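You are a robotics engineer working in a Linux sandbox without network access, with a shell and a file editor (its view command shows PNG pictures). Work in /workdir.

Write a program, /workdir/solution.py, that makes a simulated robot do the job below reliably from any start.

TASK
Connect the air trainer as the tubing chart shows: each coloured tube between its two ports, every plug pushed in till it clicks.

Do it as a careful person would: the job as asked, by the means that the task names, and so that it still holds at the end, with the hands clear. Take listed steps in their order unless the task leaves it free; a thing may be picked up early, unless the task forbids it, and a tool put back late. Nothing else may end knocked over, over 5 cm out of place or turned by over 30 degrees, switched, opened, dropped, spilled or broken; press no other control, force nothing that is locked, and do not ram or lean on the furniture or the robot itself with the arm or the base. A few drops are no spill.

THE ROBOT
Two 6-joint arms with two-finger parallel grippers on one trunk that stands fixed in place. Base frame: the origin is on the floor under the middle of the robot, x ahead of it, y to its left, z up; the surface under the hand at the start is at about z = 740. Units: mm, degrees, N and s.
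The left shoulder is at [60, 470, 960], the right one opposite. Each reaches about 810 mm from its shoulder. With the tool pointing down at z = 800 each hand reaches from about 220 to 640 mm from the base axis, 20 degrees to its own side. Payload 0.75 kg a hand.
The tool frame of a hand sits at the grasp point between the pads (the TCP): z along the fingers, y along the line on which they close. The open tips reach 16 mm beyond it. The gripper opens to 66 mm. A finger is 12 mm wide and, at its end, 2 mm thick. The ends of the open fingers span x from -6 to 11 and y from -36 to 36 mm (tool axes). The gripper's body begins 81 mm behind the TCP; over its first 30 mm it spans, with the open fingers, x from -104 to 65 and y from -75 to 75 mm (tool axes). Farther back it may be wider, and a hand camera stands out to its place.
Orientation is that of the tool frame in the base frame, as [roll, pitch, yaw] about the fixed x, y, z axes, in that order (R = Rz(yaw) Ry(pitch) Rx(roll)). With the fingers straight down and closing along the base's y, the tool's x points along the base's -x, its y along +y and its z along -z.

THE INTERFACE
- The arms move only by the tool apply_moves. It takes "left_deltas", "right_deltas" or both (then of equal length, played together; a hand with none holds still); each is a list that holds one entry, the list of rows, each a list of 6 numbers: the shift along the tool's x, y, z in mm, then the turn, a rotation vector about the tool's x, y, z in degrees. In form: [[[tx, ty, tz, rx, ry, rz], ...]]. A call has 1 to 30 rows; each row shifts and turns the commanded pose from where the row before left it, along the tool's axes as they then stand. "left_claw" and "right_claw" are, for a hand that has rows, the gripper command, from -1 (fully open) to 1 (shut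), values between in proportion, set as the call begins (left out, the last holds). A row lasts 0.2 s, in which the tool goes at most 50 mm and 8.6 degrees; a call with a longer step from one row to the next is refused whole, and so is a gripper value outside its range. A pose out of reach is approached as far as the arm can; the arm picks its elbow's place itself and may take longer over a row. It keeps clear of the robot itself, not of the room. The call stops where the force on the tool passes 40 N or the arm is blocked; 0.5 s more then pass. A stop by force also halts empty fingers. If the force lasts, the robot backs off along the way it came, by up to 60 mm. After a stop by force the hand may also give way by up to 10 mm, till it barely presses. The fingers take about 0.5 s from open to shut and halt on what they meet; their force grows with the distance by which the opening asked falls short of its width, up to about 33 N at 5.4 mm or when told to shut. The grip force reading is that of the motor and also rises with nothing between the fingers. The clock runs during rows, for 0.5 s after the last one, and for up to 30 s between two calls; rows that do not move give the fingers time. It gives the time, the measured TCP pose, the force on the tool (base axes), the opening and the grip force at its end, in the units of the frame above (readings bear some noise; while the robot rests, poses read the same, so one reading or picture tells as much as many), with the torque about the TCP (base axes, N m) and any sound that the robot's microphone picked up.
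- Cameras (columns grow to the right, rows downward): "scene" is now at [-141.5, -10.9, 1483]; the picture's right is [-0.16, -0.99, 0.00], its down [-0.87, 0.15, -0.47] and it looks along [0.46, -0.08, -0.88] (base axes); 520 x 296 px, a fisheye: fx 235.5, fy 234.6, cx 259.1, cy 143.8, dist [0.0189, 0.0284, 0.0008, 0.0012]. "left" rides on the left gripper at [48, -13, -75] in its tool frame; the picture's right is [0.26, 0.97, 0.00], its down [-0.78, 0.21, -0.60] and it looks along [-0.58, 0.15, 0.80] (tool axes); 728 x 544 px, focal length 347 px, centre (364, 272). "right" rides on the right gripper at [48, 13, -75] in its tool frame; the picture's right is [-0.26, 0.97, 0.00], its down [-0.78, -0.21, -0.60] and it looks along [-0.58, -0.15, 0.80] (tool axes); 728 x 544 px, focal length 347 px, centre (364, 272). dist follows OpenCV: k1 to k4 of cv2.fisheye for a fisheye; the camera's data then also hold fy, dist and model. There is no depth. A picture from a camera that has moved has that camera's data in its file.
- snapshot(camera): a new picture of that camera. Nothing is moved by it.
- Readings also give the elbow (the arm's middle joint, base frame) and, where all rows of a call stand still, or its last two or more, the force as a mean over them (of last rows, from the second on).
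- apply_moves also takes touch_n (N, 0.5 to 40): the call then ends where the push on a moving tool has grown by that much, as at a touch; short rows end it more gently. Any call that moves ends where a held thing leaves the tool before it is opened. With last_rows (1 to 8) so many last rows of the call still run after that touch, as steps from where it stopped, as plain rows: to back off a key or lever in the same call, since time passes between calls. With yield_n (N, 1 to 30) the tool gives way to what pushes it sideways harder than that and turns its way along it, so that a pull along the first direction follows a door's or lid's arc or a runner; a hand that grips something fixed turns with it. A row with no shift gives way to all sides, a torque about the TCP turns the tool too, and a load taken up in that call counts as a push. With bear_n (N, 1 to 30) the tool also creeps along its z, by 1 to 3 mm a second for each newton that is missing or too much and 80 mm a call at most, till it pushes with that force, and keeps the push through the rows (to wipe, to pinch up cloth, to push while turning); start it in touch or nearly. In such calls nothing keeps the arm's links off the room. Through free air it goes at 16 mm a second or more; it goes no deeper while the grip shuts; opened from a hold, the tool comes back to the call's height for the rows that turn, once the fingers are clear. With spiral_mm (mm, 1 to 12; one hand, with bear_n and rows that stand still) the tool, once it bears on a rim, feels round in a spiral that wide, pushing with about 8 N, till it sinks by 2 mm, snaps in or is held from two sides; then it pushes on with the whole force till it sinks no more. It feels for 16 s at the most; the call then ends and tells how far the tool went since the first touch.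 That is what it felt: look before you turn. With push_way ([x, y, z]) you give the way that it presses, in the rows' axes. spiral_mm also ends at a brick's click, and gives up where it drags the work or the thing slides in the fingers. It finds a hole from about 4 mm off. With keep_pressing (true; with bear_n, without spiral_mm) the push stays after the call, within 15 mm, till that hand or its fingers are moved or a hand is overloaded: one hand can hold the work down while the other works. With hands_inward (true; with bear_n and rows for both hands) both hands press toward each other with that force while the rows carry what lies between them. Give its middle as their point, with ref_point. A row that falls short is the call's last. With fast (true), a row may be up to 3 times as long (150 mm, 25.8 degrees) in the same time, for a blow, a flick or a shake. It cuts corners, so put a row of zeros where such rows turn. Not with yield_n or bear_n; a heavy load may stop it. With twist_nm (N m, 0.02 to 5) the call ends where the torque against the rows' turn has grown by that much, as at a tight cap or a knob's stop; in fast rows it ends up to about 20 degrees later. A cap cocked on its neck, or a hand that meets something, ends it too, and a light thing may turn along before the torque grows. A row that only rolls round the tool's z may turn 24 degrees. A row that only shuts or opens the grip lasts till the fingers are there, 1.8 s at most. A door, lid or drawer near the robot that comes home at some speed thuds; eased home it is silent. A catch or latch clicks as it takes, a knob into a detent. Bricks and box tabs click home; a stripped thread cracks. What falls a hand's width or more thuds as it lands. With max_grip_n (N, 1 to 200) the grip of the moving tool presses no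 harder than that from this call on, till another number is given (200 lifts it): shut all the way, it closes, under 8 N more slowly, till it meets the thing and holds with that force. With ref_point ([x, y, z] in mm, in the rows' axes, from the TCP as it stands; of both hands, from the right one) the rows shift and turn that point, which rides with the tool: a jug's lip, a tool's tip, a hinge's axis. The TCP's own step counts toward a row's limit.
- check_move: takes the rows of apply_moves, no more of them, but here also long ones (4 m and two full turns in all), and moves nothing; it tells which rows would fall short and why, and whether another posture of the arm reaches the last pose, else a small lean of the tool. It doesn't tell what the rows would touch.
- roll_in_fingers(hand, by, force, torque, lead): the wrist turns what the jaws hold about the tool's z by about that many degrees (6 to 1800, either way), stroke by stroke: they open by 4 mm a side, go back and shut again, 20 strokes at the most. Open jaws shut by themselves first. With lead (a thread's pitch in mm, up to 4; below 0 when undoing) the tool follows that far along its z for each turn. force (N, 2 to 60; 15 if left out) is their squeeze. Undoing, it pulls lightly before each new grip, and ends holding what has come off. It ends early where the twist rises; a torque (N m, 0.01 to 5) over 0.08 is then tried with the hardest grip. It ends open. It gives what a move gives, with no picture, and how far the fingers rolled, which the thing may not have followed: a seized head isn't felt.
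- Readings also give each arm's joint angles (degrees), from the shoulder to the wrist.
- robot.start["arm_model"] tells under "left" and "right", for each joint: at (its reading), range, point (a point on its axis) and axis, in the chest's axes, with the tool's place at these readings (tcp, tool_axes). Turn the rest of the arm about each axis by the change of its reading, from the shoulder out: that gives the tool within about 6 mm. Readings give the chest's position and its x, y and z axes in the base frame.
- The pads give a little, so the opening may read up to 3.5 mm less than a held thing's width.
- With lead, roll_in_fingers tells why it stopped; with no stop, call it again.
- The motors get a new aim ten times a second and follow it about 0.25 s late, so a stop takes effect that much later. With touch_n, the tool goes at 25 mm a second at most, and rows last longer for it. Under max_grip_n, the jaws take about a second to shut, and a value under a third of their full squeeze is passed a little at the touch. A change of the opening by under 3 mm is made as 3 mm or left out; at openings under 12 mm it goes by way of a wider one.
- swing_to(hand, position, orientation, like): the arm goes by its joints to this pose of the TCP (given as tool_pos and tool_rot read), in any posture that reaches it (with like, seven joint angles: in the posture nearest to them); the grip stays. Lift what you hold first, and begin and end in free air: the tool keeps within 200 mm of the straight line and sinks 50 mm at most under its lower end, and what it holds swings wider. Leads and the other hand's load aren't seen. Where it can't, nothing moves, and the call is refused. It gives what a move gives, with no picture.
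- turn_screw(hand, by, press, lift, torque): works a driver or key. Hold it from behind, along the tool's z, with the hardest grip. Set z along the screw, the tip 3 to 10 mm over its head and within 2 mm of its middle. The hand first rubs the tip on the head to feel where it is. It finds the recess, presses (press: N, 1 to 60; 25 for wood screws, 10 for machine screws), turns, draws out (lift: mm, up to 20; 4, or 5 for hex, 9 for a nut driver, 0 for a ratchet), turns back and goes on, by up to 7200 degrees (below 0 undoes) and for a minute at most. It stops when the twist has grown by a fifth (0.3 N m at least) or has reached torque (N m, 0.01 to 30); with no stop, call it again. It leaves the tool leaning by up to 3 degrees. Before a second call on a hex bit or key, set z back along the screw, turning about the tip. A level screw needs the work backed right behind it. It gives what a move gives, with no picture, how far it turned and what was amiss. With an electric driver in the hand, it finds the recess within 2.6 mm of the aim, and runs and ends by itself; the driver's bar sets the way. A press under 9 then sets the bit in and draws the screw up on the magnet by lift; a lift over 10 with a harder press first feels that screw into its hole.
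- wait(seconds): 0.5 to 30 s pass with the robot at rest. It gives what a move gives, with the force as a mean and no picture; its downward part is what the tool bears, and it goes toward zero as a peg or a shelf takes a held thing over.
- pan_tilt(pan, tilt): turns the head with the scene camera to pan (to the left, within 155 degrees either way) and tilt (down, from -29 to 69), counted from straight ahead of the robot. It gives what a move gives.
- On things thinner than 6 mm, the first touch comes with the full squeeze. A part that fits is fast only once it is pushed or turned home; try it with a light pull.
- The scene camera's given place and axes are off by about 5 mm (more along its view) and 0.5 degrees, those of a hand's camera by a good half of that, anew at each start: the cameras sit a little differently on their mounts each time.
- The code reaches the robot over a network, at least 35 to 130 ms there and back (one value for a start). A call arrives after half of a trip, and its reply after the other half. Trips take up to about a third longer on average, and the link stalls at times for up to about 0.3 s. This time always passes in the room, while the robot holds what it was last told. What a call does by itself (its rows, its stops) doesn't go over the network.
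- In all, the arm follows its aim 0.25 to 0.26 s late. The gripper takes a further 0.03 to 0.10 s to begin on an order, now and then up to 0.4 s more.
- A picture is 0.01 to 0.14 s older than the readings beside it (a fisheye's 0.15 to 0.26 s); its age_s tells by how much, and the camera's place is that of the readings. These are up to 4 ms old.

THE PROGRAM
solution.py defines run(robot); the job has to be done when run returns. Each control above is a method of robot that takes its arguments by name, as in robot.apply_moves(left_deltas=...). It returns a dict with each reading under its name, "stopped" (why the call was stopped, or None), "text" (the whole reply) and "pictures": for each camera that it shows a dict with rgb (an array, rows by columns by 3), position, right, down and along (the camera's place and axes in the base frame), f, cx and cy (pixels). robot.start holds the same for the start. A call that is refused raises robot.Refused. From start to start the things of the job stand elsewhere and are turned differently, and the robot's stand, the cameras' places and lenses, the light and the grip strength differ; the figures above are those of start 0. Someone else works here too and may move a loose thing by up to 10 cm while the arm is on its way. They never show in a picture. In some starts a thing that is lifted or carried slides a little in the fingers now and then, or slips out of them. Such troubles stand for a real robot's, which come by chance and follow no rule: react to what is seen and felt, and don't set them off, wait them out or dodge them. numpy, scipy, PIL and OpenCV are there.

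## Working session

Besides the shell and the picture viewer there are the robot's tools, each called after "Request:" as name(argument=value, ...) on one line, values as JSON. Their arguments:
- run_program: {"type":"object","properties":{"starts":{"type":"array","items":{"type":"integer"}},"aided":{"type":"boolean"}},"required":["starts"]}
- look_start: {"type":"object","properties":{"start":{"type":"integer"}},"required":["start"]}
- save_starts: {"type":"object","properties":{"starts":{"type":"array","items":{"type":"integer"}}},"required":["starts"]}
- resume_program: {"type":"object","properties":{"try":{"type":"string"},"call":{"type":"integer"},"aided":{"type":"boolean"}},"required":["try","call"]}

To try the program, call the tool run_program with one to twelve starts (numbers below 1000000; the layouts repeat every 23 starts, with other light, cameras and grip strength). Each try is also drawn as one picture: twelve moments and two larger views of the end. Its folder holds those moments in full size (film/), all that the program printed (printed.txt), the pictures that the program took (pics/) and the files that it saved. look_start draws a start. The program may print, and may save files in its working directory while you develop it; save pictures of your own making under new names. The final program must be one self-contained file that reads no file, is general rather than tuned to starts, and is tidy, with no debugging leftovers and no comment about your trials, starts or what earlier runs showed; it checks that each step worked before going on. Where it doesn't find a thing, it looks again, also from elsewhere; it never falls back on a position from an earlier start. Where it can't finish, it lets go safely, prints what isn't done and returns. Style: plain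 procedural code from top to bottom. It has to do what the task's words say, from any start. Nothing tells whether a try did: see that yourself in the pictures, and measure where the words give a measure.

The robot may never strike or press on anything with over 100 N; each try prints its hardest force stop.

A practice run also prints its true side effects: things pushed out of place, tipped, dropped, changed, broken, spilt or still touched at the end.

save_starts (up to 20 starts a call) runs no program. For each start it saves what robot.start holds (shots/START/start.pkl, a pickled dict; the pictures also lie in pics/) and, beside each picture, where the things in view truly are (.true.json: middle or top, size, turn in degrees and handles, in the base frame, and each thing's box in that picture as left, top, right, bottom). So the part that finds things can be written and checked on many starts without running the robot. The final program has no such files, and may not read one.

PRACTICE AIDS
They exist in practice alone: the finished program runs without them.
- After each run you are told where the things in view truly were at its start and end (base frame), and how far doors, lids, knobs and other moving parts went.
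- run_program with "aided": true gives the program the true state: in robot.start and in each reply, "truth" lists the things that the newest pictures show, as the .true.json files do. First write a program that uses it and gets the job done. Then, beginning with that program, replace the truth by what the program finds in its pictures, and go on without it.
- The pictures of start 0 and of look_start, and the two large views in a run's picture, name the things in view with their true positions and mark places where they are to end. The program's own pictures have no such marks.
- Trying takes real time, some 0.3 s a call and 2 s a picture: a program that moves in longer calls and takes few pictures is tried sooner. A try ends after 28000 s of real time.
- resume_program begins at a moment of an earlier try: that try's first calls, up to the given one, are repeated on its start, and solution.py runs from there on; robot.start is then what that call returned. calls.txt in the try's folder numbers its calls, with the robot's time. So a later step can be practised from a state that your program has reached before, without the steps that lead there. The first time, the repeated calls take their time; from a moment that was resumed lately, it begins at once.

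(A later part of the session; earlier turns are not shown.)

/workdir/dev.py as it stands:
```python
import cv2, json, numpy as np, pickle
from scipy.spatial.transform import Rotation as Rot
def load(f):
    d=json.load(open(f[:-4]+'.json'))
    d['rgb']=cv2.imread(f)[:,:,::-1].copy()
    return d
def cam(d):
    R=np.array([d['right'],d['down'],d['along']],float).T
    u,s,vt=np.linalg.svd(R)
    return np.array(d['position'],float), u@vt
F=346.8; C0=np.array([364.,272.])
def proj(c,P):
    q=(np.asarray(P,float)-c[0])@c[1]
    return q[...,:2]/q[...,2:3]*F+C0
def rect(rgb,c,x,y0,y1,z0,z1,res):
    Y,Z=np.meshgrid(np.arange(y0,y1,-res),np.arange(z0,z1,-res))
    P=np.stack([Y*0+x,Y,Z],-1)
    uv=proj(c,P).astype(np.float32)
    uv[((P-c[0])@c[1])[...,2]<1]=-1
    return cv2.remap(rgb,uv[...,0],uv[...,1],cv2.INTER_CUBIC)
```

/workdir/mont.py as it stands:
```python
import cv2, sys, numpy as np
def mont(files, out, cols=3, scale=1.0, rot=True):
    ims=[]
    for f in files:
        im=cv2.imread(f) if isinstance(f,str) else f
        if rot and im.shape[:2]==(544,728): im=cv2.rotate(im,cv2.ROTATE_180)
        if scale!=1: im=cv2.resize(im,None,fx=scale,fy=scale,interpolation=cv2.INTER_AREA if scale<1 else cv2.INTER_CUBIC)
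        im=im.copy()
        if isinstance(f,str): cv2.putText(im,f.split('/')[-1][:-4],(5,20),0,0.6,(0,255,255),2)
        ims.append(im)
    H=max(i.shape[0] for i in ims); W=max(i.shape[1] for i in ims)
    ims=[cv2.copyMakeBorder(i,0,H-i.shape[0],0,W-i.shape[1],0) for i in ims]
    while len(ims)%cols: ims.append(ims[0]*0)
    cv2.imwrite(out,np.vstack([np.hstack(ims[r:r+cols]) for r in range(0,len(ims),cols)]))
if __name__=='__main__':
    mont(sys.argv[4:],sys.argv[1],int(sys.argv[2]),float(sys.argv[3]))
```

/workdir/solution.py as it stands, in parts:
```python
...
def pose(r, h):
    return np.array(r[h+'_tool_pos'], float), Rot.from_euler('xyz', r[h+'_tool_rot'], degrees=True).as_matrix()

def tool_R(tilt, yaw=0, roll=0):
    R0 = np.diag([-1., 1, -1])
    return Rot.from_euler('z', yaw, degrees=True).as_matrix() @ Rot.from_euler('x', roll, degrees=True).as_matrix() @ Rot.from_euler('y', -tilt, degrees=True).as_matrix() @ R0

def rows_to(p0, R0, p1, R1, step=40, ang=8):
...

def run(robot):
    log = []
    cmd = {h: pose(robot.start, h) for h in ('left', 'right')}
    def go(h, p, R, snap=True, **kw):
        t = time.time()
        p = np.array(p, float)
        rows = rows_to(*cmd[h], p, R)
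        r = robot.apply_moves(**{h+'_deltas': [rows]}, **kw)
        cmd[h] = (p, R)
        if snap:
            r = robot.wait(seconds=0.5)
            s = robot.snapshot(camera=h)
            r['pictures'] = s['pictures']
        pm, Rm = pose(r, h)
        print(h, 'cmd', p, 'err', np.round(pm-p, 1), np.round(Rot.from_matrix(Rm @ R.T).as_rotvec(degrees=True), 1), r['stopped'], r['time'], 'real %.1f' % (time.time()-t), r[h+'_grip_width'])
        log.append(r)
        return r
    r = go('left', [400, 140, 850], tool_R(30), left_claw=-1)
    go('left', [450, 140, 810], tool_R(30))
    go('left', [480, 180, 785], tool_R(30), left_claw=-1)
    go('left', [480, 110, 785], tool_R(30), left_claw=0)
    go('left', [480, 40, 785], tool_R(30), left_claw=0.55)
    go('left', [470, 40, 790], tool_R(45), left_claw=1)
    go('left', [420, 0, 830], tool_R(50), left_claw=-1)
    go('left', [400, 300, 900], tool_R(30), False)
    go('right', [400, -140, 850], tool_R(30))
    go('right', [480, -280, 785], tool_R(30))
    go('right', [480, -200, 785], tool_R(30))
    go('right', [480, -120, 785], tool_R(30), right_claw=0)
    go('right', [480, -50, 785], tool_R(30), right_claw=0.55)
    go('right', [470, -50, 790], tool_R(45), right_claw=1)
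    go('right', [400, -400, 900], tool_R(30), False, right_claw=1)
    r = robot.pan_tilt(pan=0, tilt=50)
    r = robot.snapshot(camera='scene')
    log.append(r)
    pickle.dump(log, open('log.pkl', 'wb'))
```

View /workdir/tmp/a.png

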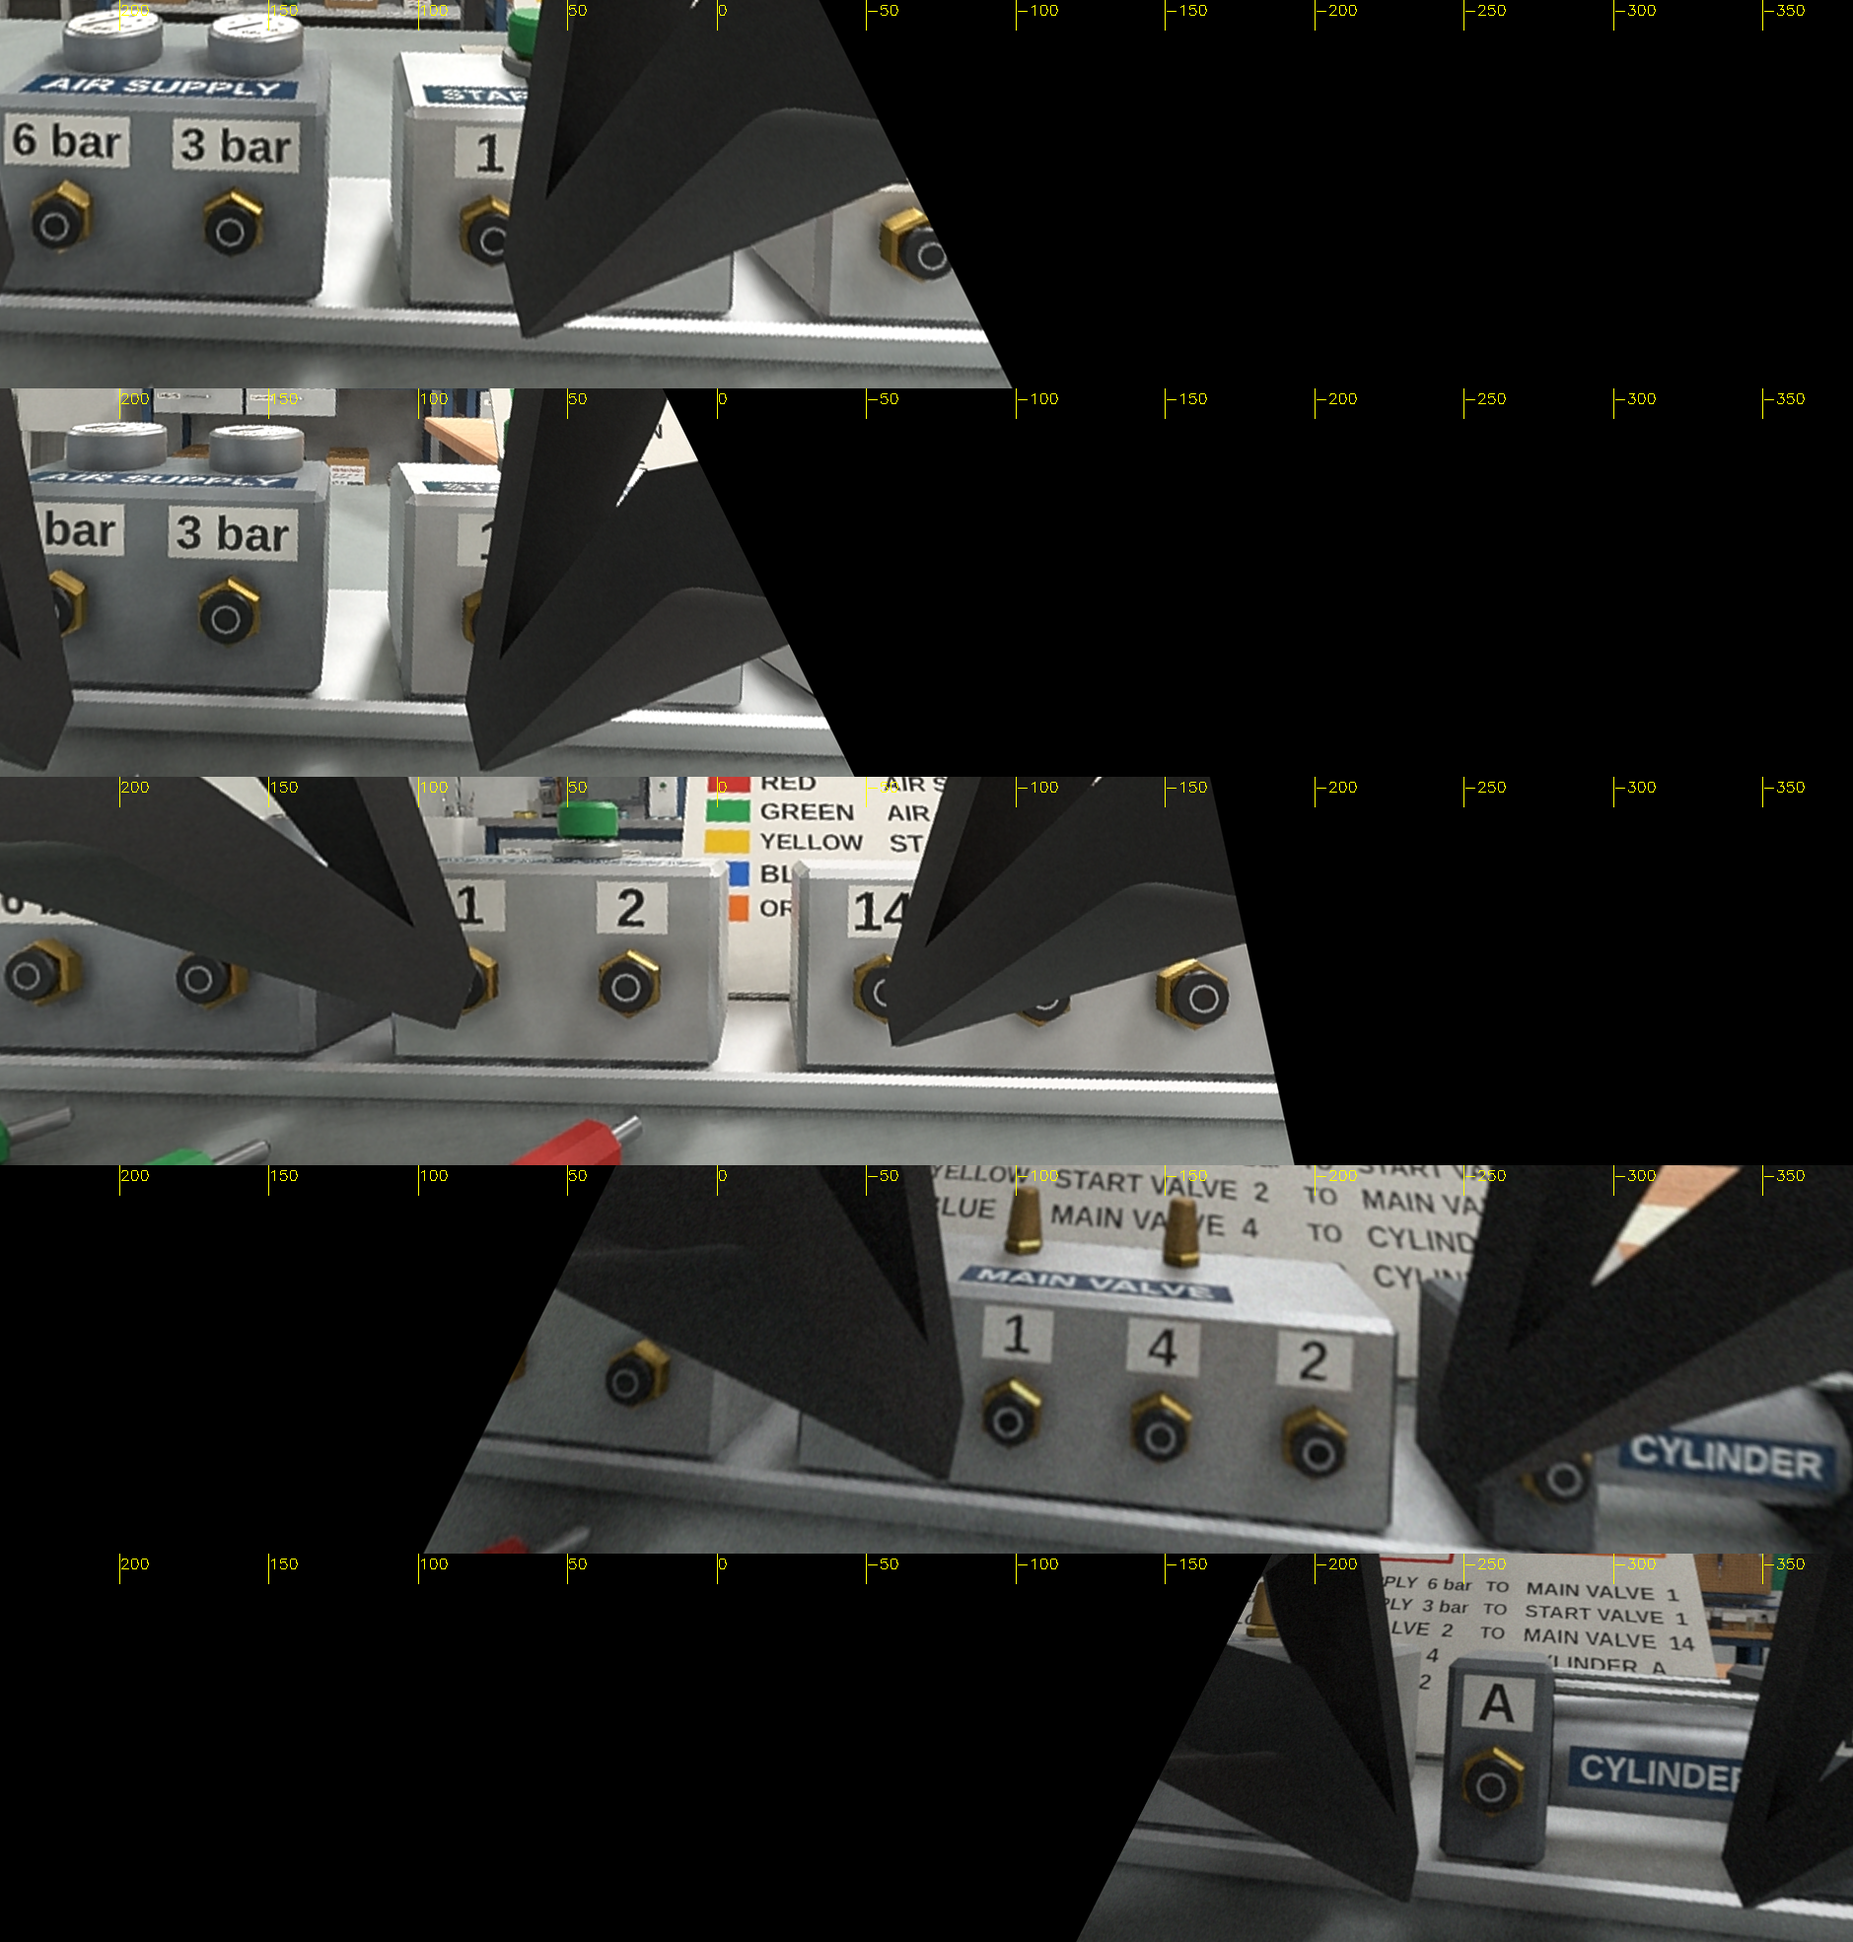

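```bash
cd /workdir; python3 - <<'EOF'
s=open('solution.py').read()
s=s[:s.index('def run(robot)')]
open('base0.py','w').write(s)
s+='''
def run(robot):
    log = []
    cmd = {h: pose(robot.start, h) for h in ('left', 'right')}
    rng = np.random.default_rng(int(robot.start['left_tool_pos'][0]*10))
    def go(h, p, R, snap=True, **kw):
        p = np.array(p, float)
        rows = rows_to(*cmd[h], p, R)
        c = robot.check_move(**{h+'_deltas': [rows]})
        if 'fall short' in c['text']:
            return None
        r = robot.apply_moves(**{h+'_deltas': [rows]}, **kw)
        cmd[h] = (p, R)
        if snap:
            r = robot.wait(seconds=0.5)
            s = robot.snapshot(camera=h)
            r['pictures'] = s['pictures']
        r['cmd'] = dict(cmd); r['hand'] = h
        log.append(r)
        return r
    b = [t for t in robot.start['truth'] if 'button' in t['name']][0]['centre']
    for h, sg in (('left', 1), ('right', -1)):
        o = 'right' if h == 'left' else 'left'
        go(o, [330, -sg*420, 980], tool_R(20), False)
        ys = np.linspace(b[1]+170, b[1]-130, 22) if sg > 0 else np.linspace(b[1]-420, b[1]-50, 22)
        for y in ys:
            for k in range(5):
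                back = rng.uniform(100, 260)
                if go(h, [b[0]-back, y, rng.uniform(810, 830+back*0.4)], tool_R(rng.uniform(10, 42), rng.uniform(-25, 25), rng.uniform(-12, 12))) is not None:
                    break
    pickle.dump(log, open('log.pkl', 'wb'))
'''
open('solution.py','w').write(s)
EOF
cat > summ.sh <<'EOF'
ls -dt runs/* | head -${1:-1}
EOF
```

```text
(no output)
```

Request:
run_program(starts=[0,5,9], aided=true)

```text
start 0: the program ran to its end; ended at 124 s after 182 calls; force stops 0; side effects: none; picture: runs/006_start0/film.png
truly, at the start (base frame, mm): red link tube middle [329.0, 30.0, 743.0]; red tube plug middle [478.0, 41.0, 747.0], turned -116.0 degrees; red tube plug middle [412.0, -94.0, 747.0], turned -116.0 degrees; green link tube middle [380.0, 177.0, 743.0]; green tube plug middle [474.0, 191.0, 747.0], turned -103.0 degrees; green tube plug middle [459.0, 124.0, 747.0], turned -102.0 degrees; yellow link tube middle [259.0, -236.0, 745.0]; yellow tube plug middle [351.0, -213.0, 748.0], turned -97.0 degrees; yellow tube plug middle [344.0, -279.0, 748.0], turned -96.0 degrees; blue link tube middle [309.0, 319.0, 743.0]; blue tube plug middle [409.0, 313.0, 747.0], turned -113.0 degrees; blue tube plug middle [382.0, 251.0, 747.0], turned -113.0 degrees; orange link tube middle [326.0, -229.0, 743.0]; orange tube plug middle [405.0, -149.0, 747.0], turned -62.0 degrees; orange tube plug middle [436.0, -209.0, 747.0], turned -62.0 degrees; start valve button middle [567.0, 63.0, 830.0], slid to -0.0 (shut 0.0, open 5.0)
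truly, at the end (base frame, mm): red link tube middle [329.0, 30.0, 743.0]; red tube plug middle [478.0, 41.0, 747.0], turned -116.0 degrees; red tube plug middle [412.0, -94.0, 747.0], turned -116.0 degrees; green link tube middle [380.0, 177.0, 743.0]; green tube plug middle [474.0, 191.0, 747.0], turned -103.0 degrees; green tube plug middle [459.0, 124.0, 747.0], turned -102.0 degrees; yellow link tube middle [259.0, -236.0, 745.0]; yellow tube plug middle [351.0, -213.0, 748.0], turned -97.0 degrees; blue link tube middle [309.0, 319.0, 743.0]; blue tube plug middle [382.0, 251.0, 747.0], turned -113.0 degrees; orange link tube middle [326.0, -229.0, 743.0]; orange tube plug middle [405.0, -149.0, 747.0], turned -62.0 degrees; orange tube plug middle [436.0, -209.0, 747.0], turned -62.0 degrees; start valve button middle [567.0, 63.0, 830.0], slid to -0.0 (shut 0.0, open 5.0); tubing chart middle [745.0, -167.0, 873.0], turned -89.0 degrees
truly, parts that move: start valve button slides from 0 (shut) to 5 (open) mm: -0 at the start, -0 to -0 on the way, -0 at the end

start 5: the program ran to its end; ended at 107 s after 188 calls; force stops 0; side effects: none; picture: runs/006_start5/film.png
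truly, at the start (base frame, mm): red link tube middle [282.0, 11.0, 743.0]; red tube plug middle [414.0, 83.0, 747.0], turned -92.0 degrees; red tube plug middle [409.0, -74.0, 747.0], turned -92.0 degrees; green link tube middle [304.0, 224.0, 743.0]; green tube plug middle [399.0, 219.0, 747.0], turned -114.0 degrees; green tube plug middle [371.0, 156.0, 747.0], turned -114.0 degrees; yellow link tube middle [350.0, -259.0, 743.0]; yellow tube plug middle [435.0, -216.0, 747.0], turned -84.0 degrees; yellow tube plug middle [442.0, -284.0, 747.0], turned -84.0 degrees; blue link tube middle [381.0, 400.0, 743.0]; blue tube plug middle [471.0, 357.0, 747.0], turned -96.0 degrees; orange link tube middle [370.0, -79.0, 744.0]; orange tube plug middle [470.0, -32.0, 747.0], turned -84.0 degrees; orange tube plug middle [482.0, -98.0, 747.0], turned -83.0 degrees; start valve button middle [567.0, 213.0, 830.0], slid to -0.0 (shut 0.0, open 5.0)
truly, at the end (base frame, mm): red link tube middle [282.0, 11.0, 743.0]; red tube plug middle [414.0, 83.0, 747.0], turned -92.0 degrees; green link tube middle [304.0, 224.0, 743.0]; green tube plug middle [399.0, 219.0, 747.0], turned -114.0 degrees; green tube plug middle [371.0, 156.0, 747.0], turned -114.0 degrees; yellow link tube middle [350.0, -259.0, 743.0]; blue link tube middle [381.0, 400.0, 743.0]; blue tube plug middle [478.0, 425.0, 747.0], turned -96.0 degrees; blue tube plug middle [471.0, 357.0, 747.0], turned -96.0 degrees; orange link tube middle [370.0, -79.0, 744.0]; orange tube plug middle [470.0, -32.0, 747.0], turned -84.0 degrees; start valve button middle [567.0, 213.0, 830.0], slid to -0.0 (shut 0.0, open 5.0); tubing chart middle [760.0, 162.0, 873.0], turned -91.0 degrees
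truly, parts that move: start valve button slides from 0 (shut) to 5 (open) mm: -0 at the start, -0 to -0 on the way, -0 at the end

start 9: the program ran to its end; ended at 115 s after 194 calls; force stops 0; side effects: none; picture: runs/006_start9/film.png
truly, at the start (base frame, mm): red link tube middle [325.0, 43.0, 743.0]; red tube plug middle [422.0, 157.0, 747.0], turned -70.0 degrees; red tube plug middle [473.0, 16.0, 747.0], turned -70.0 degrees; green link tube middle [297.0, 282.0, 743.0]; green tube plug middle [391.0, 292.0, 747.0], turned -105.0 degrees; green tube plug middle [374.0, 226.0, 747.0], turned -105.0 degrees; yellow link tube middle [358.0, -189.0, 743.0]; yellow tube plug middle [446.0, -155.0, 748.0], turned -90.0 degrees; yellow tube plug middle [447.0, -223.0, 747.0], turned -90.0 degrees; blue link tube middle [425.0, 401.0, 743.0]; blue tube plug middle [506.0, 460.0, 747.0], turned -74.0 degrees; blue tube plug middle [525.0, 395.0, 747.0], turned -74.0 degrees; orange link tube middle [413.0, -135.0, 743.0]; orange tube plug middle [487.0, -107.0, 747.0], turned -57.0 degrees; orange tube plug middle [524.0, -164.0, 747.0], turned -57.0 degrees; start valve button middle [617.0, 213.0, 830.0], slid to -0.0 (shut 0.0, open 5.0)
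truly, at the end (base frame, mm): red link tube middle [325.0, 43.0, 743.0]; red tube plug middle [422.0, 157.0, 747.0], turned -70.0 degrees; red tube plug middle [473.0, 16.0, 747.0], turned -70.0 degrees; green link tube middle [297.0, 282.0, 743.0]; green tube plug middle [391.0, 292.0, 747.0], turned -105.0 degrees; green tube plug middle [374.0, 226.0, 747.0], turned -105.0 degrees; yellow link tube middle [358.0, -189.0, 743.0]; blue link tube middle [425.0, 401.0, 743.0]; blue tube plug middle [506.0, 460.0, 747.0], turned -74.0 degrees; blue tube plug middle [525.0, 395.0, 747.0], turned -74.0 degrees; orange link tube middle [413.0, -135.0, 743.0]; start valve button middle [617.0, 213.0, 830.0], slid to -0.0 (shut 0.0, open 5.0); tubing chart middle [793.0, 187.0, 873.0], turned -96.0 degrees
truly, parts that move: start valve button slides from 0 (shut) to 5 (open) mm: -0 at the start, -0 to -0 on the way, -0 at the end
```

```bash
cd /workdir; cat >> dev.py <<'EOF'
from scipy import ndimage as ndi
from scipy.optimize import least_squares, minimize
def ring_tpl(res, s=1.0, blur=0.45):
    n=int(8.0*s/res); k=4
    g=(np.arange(-(n*k+k//2),n*k+k//2)+0.5)*res/k
    r=np.hypot(*np.meshgrid(g,g))/s
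    t=(abs(r-4.1)<0.45).astype(np.float32)
    t=cv2.resize(cv2.GaussianBlur(t,(0,0),blur/res*k),(2*n+1,2*n+1),interpolation=cv2.INTER_AREA)
    r=np.hypot(*np.meshgrid(*[np.arange(-n,n+1)*res]*2))/s
    m=(r<7.2).astype(np.float32)
    t=(t-(t*m).sum()/m.sum())*m
    return t/np.sqrt((t*t).sum()), m
def ncc(g,t,m,eps=2.0):
    n=m.sum()
    a=cv2.filter2D(g,-1,t); s=cv2.filter2D(g,-1,m); s2=cv2.filter2D(g*g,-1,m)
    return a/np.sqrt(np.maximum(s2-s*s/n,0)+n*eps**2), s/n
def rings(rgb,c,x,ymid,span=330):
    res=0.5
    y0=ymid+span
    im=rect(rgb,c,x,y0,ymid-span,830,720,res)
    g=im.astype(np.float32).mean(2)
    best=np.max([ncc(g,*ring_tpl(res,s))[0] for s in (0.88,1.0,1.12)],0)
    pk=(best==ndi.maximum_filter(best,15))&(best>0.55)
    out=[]
    for i,j in zip(*np.nonzero(pk)):
        P=np.array([x,y0-j*res,830-i*res])
        out.append((P,proj(c,P),best[i,j]))
    return out
def refine_ring(g,c,P):
    a=np.linspace(0,2*np.pi,48,endpoint=False)
    circ=np.stack([a*0,np.cos(a),np.sin(a)],1)
    def samp(Q):
        uv=proj(c,Q); return ndi.map_coordinates(g,[uv[:,1],uv[:,0]],order=3,prefilter=False,mode='nearest').mean()
    def f(v):
        Q=P+[0,v[0],v[1]]
        return -(samp(Q+circ*v[2])-0.5*samp(Q+circ*(v[2]+1.3))-0.5*samp(Q+circ*(v[2]-1.3)))
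    r=minimize(f,[0,0,4.1],method='Nelder-Mead',options=dict(xatol=0.005,fatol=0.01,initial_simplex=np.array([0,0,4.1])+np.vstack([np.zeros(3),np.eye(3)*0.3])))
    return P+[0,r.x[0],r.x[1]], r.x[2], -r.fun
EOF
python3 - <<'EOF'
from dev import *
from mont import mont
views=[]
ims=[]
for s in (0,5,9):
    log=pickle.load(open(f'runs/006_start{s}/log.pkl','rb'))
    b={0:(567,63),5:(567,213),9:(617,213)}[s]
    for r in log:
        if not r.get('pictures'): continue
        h=r['hand']; d=r['pictures'][h]; c=cam(d)
        R=rings(d['rgb'],c,b[0]-35,c[0][1])
        g=ndi.spline_filter(d['rgb'].astype(float).mean(2))
        out=[]
        im=d['rgb'][:,:,::-1].copy()
        for P,uv,sc in R:
            P2,rad,con=refine_ring(g,c,P)
            out.append((P2,proj(c,P2),sc,rad,con))
            cv2.circle(im,tuple(int(v) for v in uv),14,(0,0,255),1)
        im=cv2.rotate(im,cv2.ROTATE_180)
        for P,uv,sc in R: cv2.putText(im,'%.2f'%sc,(int(727-uv[0])-15,int(543-uv[1])+30),0,0.5,(0,255,255),1)
        ims.append(im[100:480])
        views.append(dict(s=s,h=h,d=d,c=c,rings=out,r=r,b=b))
pickle.dump(views,open('tmp/views.pkl','wb'))
print(len(views))
mont(ims[::11],'tmp/a.png',3,0.8,False)
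for v in views[:44:4]:
    print(v['h'],[(np.round(o[0][1]-v['b'][1]),np.round(o[0][2]),round(o[3],2)) for o in sorted(v['rings'],key=lambda o:-o[0][1])].__repr__().replace('np.float64',''))
EOF
```

```text
125
left [((152.0), (771.0), (4.04)), ((93.0), (769.0), (4.09))]
left [((156.0), (775.0), (3.96)), ((99.0), (773.0), (4.02)), ((-44.0), (767.0), (4.14))]
left [((153.0), (781.0), (3.78)), ((97.0), (780.0), (3.87)), ((84.0), (827.0), (1.96)), ((13.0), (777.0), (3.94)), ((-41.0), (776.0), (3.96)), ((-125.0), (773.0), (4.0)), ((-176.0), (771.0), (4.03))]
left [((165.0), (780.0), (3.63)), ((23.0), (775.0), (4.01)), ((-31.0), (773.0), (4.04))]
left [((103.0), (786.0), (3.54)), ((21.0), (784.0), (3.86)), ((-31.0), (783.0), (3.89))]
left [((-26.0), (779.0), (3.95)), ((-108.0), (777.0), (3.97)), ((-157.0), (776.0), (3.98)), ((-206.0), (775.0), (4.0))]
right [((-251.0), (780.0), (3.79)), ((-367.0), (780.0), (3.51)), ((-434.0), (757.0), (4.21))]
right [((-208.0), (775.0), (3.96)), ((-256.0), (770.0), (4.03)), ((-330.0), (763.0), (4.2)), ((-360.0), (771.0), (3.22)), ((-456.0), (751.0), (4.49))]
right [((-116.0), (774.0), (3.87)), ((-163.0), (769.0), (3.96)), ((-211.0), (764.0), (4.08)), ((-261.0), (759.0), (4.17)), ((-339.0), (751.0), (4.28)), ((-366.0), (760.0), (3.27)), ((-401.0), (757.0), (3.04))]
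right [((-109.0), (765.0), (3.91)), ((-157.0), (760.0), (4.04)), ((-207.0), (754.0), (4.12)), ((-259.0), (749.0), (4.28)), ((-339.0), (740.0), (4.29)), ((-364.0), (753.0), (3.39)), ((-471.0), (725.0), (4.57))]
right [((16.0), (768.0), (3.78)), ((-36.0), (763.0), (3.88)), ((-118.0), (755.0), (3.98)), ((-168.0), (750.0), (4.09)), ((-219.0), (745.0), (4.21)), ((-271.0), (740.0), (4.25)), ((-352.0), (733.0), (4.42)), ((-376.0), (744.0), (3.3))]
```

View /workdir/tmp/a.png

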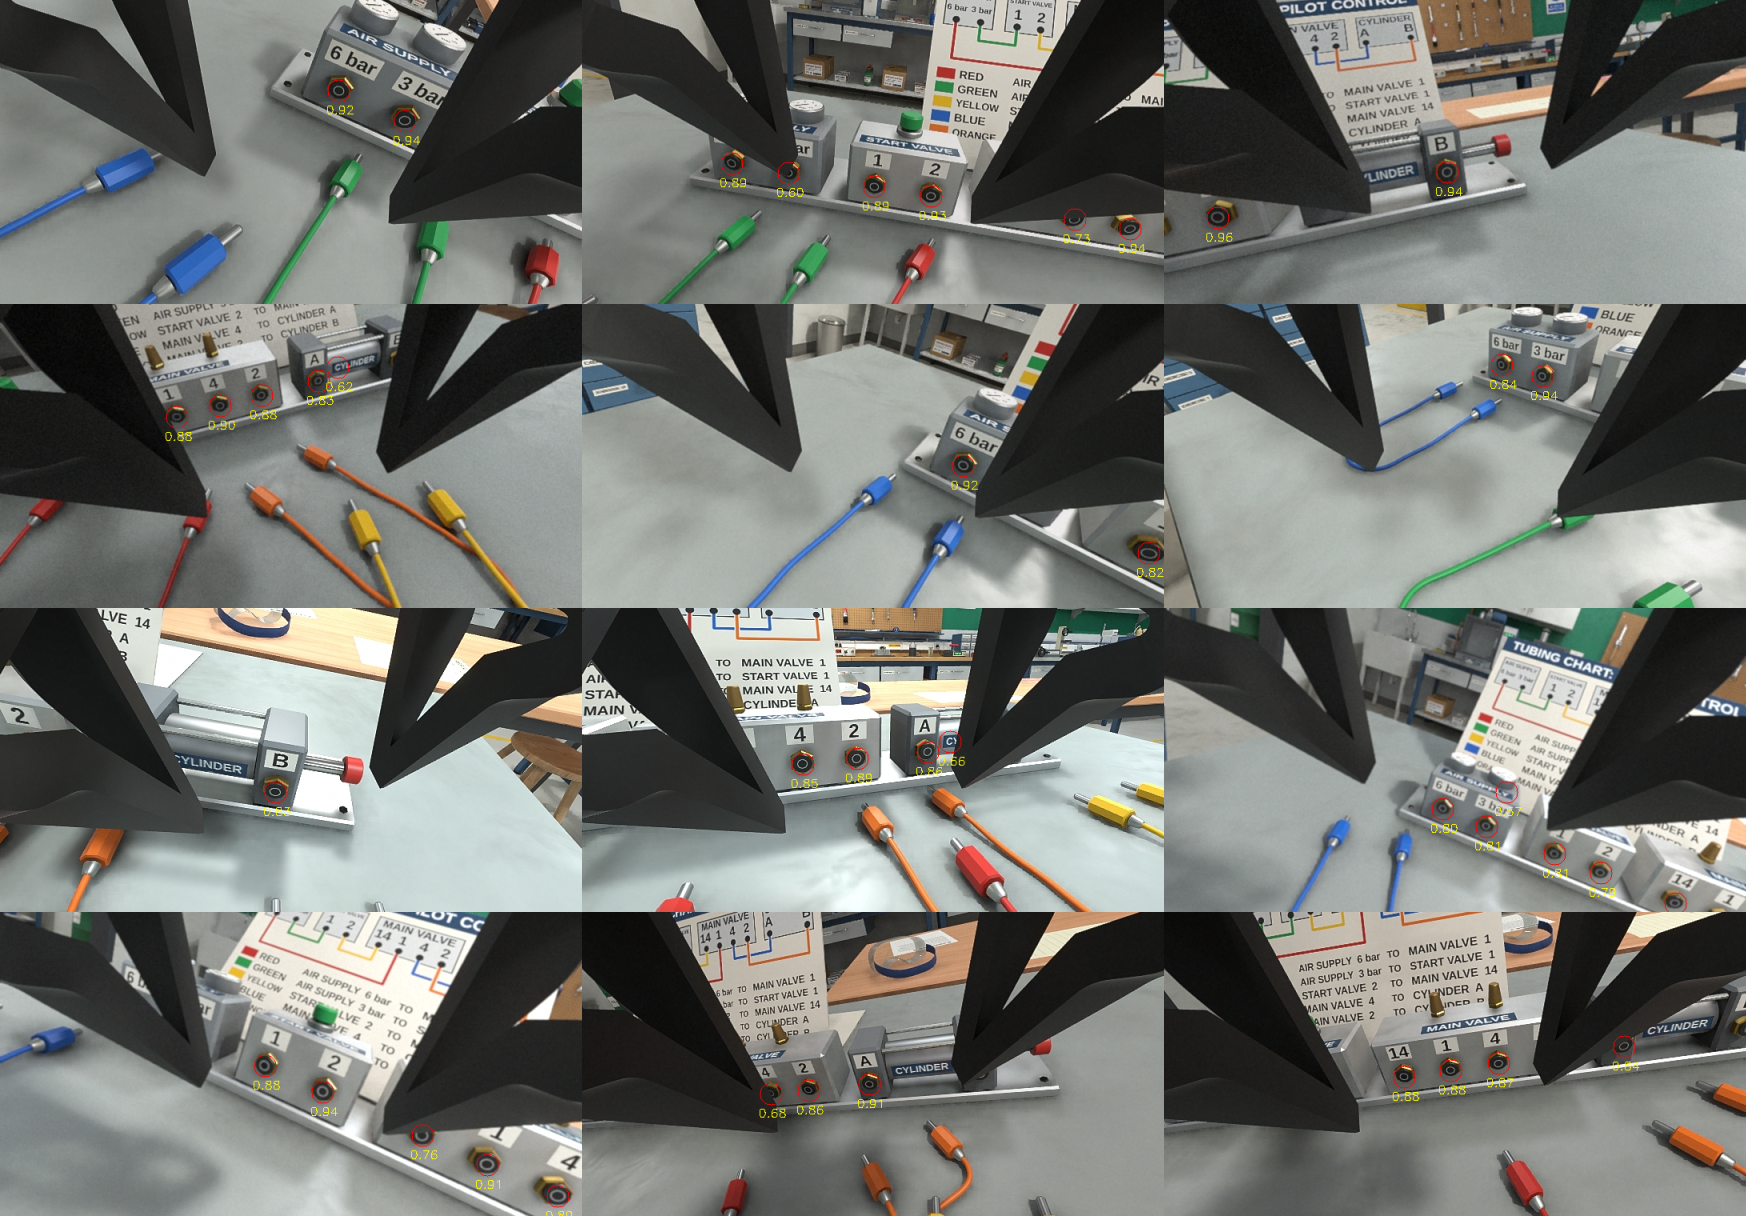

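```bash
cd /workdir; python3 - <<'EOF'
from dev import *
import matplotlib; matplotlib.use('Agg')
import matplotlib.pyplot as plt
fig,ax=plt.subplots(2,2,figsize=(16,11))
col=dict(red='r',green='g',yellow='y',blue='b',orange='orange')
for s in range(25):
    for h in ('left','right'):
        d=load(f'shots/{s}/pics/000_{h}.png'); rgb=d['rgb'].astype(np.float32)
        T=json.load(open(f'shots/{s}/pics/000_{h}.true.json'))['things']
        top=rgb[20:200,200:530].reshape(-1,3); 
        sat=(top.max(1)-top.min(1))/top.max(1).clip(1)
        w=np.median(top[(top.max(1)>60)&(sat<0.3)&(top.max(1)<250)],0)
        ax[1,0].plot(w[0]/w[1],w[2]/w[1],'k.'); ax[1,1].plot(s,w[1],'k.')
        for t in T:
            if 'plug' in t['name'] and 'box' in t:
                l,tp,r,b=t['box']
                if r-l<15 or b-tp<20: continue
                cx,cy=(l+r)//2,(tp+b)//2
                p=rgb[cy-3:cy+4,cx-3:cx+4]
                for k,q in enumerate((p,p/w*w[1])):
                    hsv=cv2.cvtColor((q/255).astype(np.float32),cv2.COLOR_RGB2HSV).reshape(-1,3)[::4]
                    hsv=hsv[hsv[:,2]>0.2]
                    ax[0,k].plot((hsv[:,0]+30)%360-30,hsv[:,1],'.',color=col[t['name'].split()[0]],ms=2)
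for a in ax.flat: a.grid()
plt.tight_layout(); plt.savefig('tmp/a.png',dpi=80)
EOF
```

```text
Traceback (most recent call last):
  File "<stdin>", line 2, in <module>
ModuleNotFoundError: No module named 'matplotlib'
```

View /workdir/tmp/a.png

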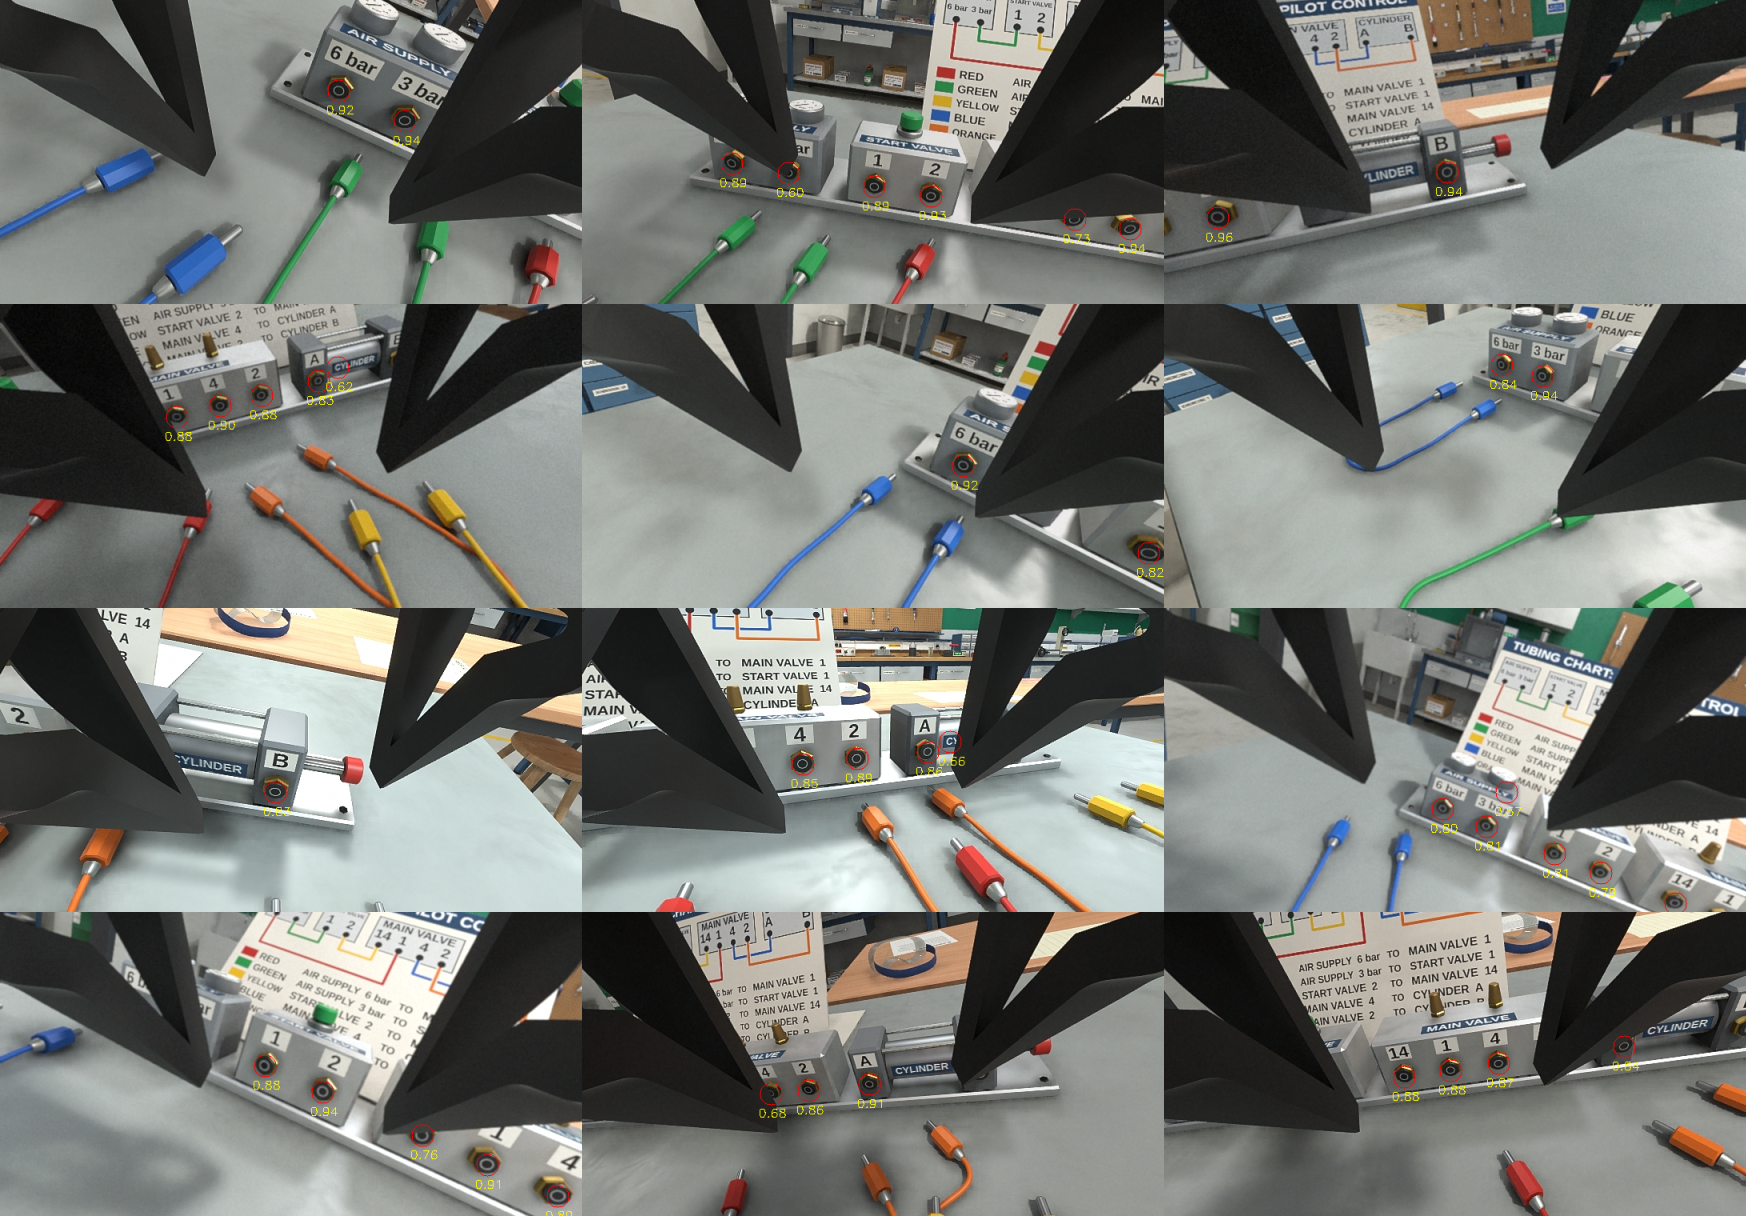

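```bash
cd /workdir; python3 - <<'EOF'
from dev import *
from collections import defaultdict
D=defaultdict(list); W=[]
for s in range(25):
    for h in ('left','right'):
        d=load(f'shots/{s}/pics/000_{h}.png'); rgb=d['rgb'].astype(np.float32)
        T=json.load(open(f'shots/{s}/pics/000_{h}.true.json'))['things']
        top=rgb[20:200,200:530].reshape(-1,3); 
        sat=(top.max(1)-top.min(1))/top.max(1).clip(1)
        w=np.median(top[(top.max(1)>60)&(sat<0.3)&(top.max(1)<250)],0)
        W.append([w[0]/w[1],w[2]/w[1],w[1]])
        for t in T:
            if 'plug' in t['name'] and 'box' in t:
                l,tp,r,b=t['box']
                if r-l<15 or b-tp<20: continue
                cx,cy=(l+r)//2,(tp+b)//2
                p=rgb[cy-3:cy+4,cx-3:cx+4]
                for k,q in enumerate((p,p/w*w[1])):
                    hsv=cv2.cvtColor((q/255).astype(np.float32),cv2.COLOR_RGB2HSV).reshape(-1,3)
                    hsv[:,0]=(hsv[:,0]+30)%360-30
                    m=np.median(hsv,0)
                    if m[2]>0.2 and m[1]>0.3: D[t['name'].split()[0],k].append(m)
np.set_printoptions(precision=2,suppress=True,linewidth=200)
print(np.percentile(W,[0,5,50,95,100],axis=0).T)
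for k in sorted(D): 
    a=np.percentile(D[k],[0,5,50,95,100],axis=0).T; print(k,len(D[k]),*a)
EOF
```

```text
[[  0.91   0.91   0.96   1.03   1.04]
 [  0.91   0.91   0.97   1.04   1.08]
 [ 85.   112.45 149.5  193.1  211.  ]]
('blue', 0) 42 [214.86 215.6  217.1  219.97 220.38] [0.53 0.57 0.71 0.77 0.78] [0.48 0.51 0.77 0.97 0.98]
('blue', 1) 42 [216.46 216.94 218.44 221.19 221.83] [0.53 0.61 0.71 0.76 0.77] [0.48 0.54 0.79 0.97 0.99]
('green', 0) 66 [129.6  131.31 137.86 143.64 144.8 ] [0.4  0.53 0.62 0.69 0.72] [0.35 0.42 0.59 0.75 0.84]
('green', 1) 66 [133.7  136.37 138.43 140.17 140.86] [0.39 0.5  0.61 0.68 0.7 ] [0.35 0.42 0.59 0.75 0.84]
('orange', 0) 65 [18.24 19.86 21.91 24.98 31.71] [0.53 0.62 0.77 0.82 0.85] [0.55 0.6  0.86 1.   1.  ]
('orange', 1) 65 [17.36 18.95 20.52 22.61 27.84] [0.57 0.6  0.76 0.81 0.84] [0.56 0.61 0.9  1.03 1.07]
('red', 0) 83 [-1.8   0.04  2.5   3.92  4.36] [0.49 0.59 0.71 0.77 0.81] [0.36 0.46 0.72 0.92 1.  ]
('red', 1) 83 [-0.19  0.79  1.7   2.36  3.11] [0.54 0.59 0.71 0.77 0.79] [0.4  0.48 0.75 0.94 1.07]
('yellow', 0) 40 [42.08 42.69 45.33 50.52 52.79] [0.63 0.69 0.79 0.85 0.88] [0.53 0.64 0.82 1.   1.  ]
('yellow', 1) 40 [42.34 42.39 43.3  47.91 48.47] [0.63 0.69 0.79 0.85 0.88] [0.55 0.62 0.85 1.05 1.07]
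```

```bash
cd /workdir; cat > ba1.py <<'EOF'
from dev import *
np.set_printoptions(precision=2,suppress=True,linewidth=200)
views=pickle.load(open('tmp/views.pkl','rb'))
PY=np.array([165,109,26,-26,-109,-159,-209,-259,-335,-455.])
def tool(r,h): return np.array(r[h+'_tool_pos']), Rot.from_euler('xyz',r[h+'_tool_rot'],degrees=True).as_matrix()
def corr(v,x):
    p,R=tool(v['r'],v['h']); dR=R@Rot.from_rotvec(x[3:6],degrees=True).as_matrix()@R.T
    return p+R@x[:3]+dR@(v['c'][0]-p), dR@v['c'][1]
keys=sorted({(v['s'],v['h']) for v in views})
def ports(v,g): return np.stack([np.full(10,v['b'][0]+g[0]),v['b'][1]+g[2:12],np.full(10,g[1])],1)
for v in views:
    v['obs']=[]
    for o in v['rings']:
        if o[2]>0.76:
            j=np.argmin(abs(PY+v['b'][1]-o[0][1])); v['obs'].append((j,o[1]))
def res(x):
    out=[]
    for v in views:
        if not v['obs']: continue
        k=keys.index((v['s'],v['h']))
        c=corr(v,x[12+6*k:18+6*k]); P=ports(v,x)
        out.append((proj(c,P[[j for j,_ in v['obs']]])-[u for _,u in v['obs']]).ravel())
    out.append(x[12:]*0.3)
    return np.concatenate(out)
x=np.r_[-35,775,PY,np.zeros(6*len(keys))]
for it in range(2):
    x=least_squares(res,x,loss='soft_l1',f_scale=2).x
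    for v in views:
        k=keys.index((v['s'],v['h'])); c=corr(v,x[12+6*k:18+6*k]); U=proj(c,ports(v,x))
        v['obs']=[]; v['c1']=c
        for o in v['rings']:
            d=np.linalg.norm(U-o[1],axis=1); j=d.argmin()
            if o[2]>0.76 and d[j]<25: v['obs'].append((j,o[1]))
print(x[:12]); 
for k,kk in enumerate(keys): print(kk,x[12+6*k:18+6*k])
r=res(x); print(np.percentile(abs(r),[50,90,99]))
pickle.dump((views,x[:12]),open('tmp/views1.pkl','wb'))
EOF
time python3 ba1.py
```

```text
[ -50.73  772.72  151.24   97.96   18.47  -30.94 -108.98 -153.67 -198.8  -245.43 -314.13 -420.35]
(0, 'left') [-0.63 -6.81  6.7  -1.63  2.98 -2.33]
(0, 'right') [12.71  4.92  1.17  0.3  -3.79 -4.77]
(5, 'left') [ 3.44 13.36 -8.65  7.75  9.01 -4.79]
(5, 'right') [ 3.15  8.78 -5.47 -0.08 -2.46 -2.58]
(9, 'left') [ 8.02  6.97 -1.8   0.73  2.67 -5.67]
(9, 'right') [10.41  1.47  2.09 -2.16 -0.78  0.63]
[ 3.38 11.88 19.98]
real	0m7.175s
user	0m9.594s
sys	0m0.341s
```

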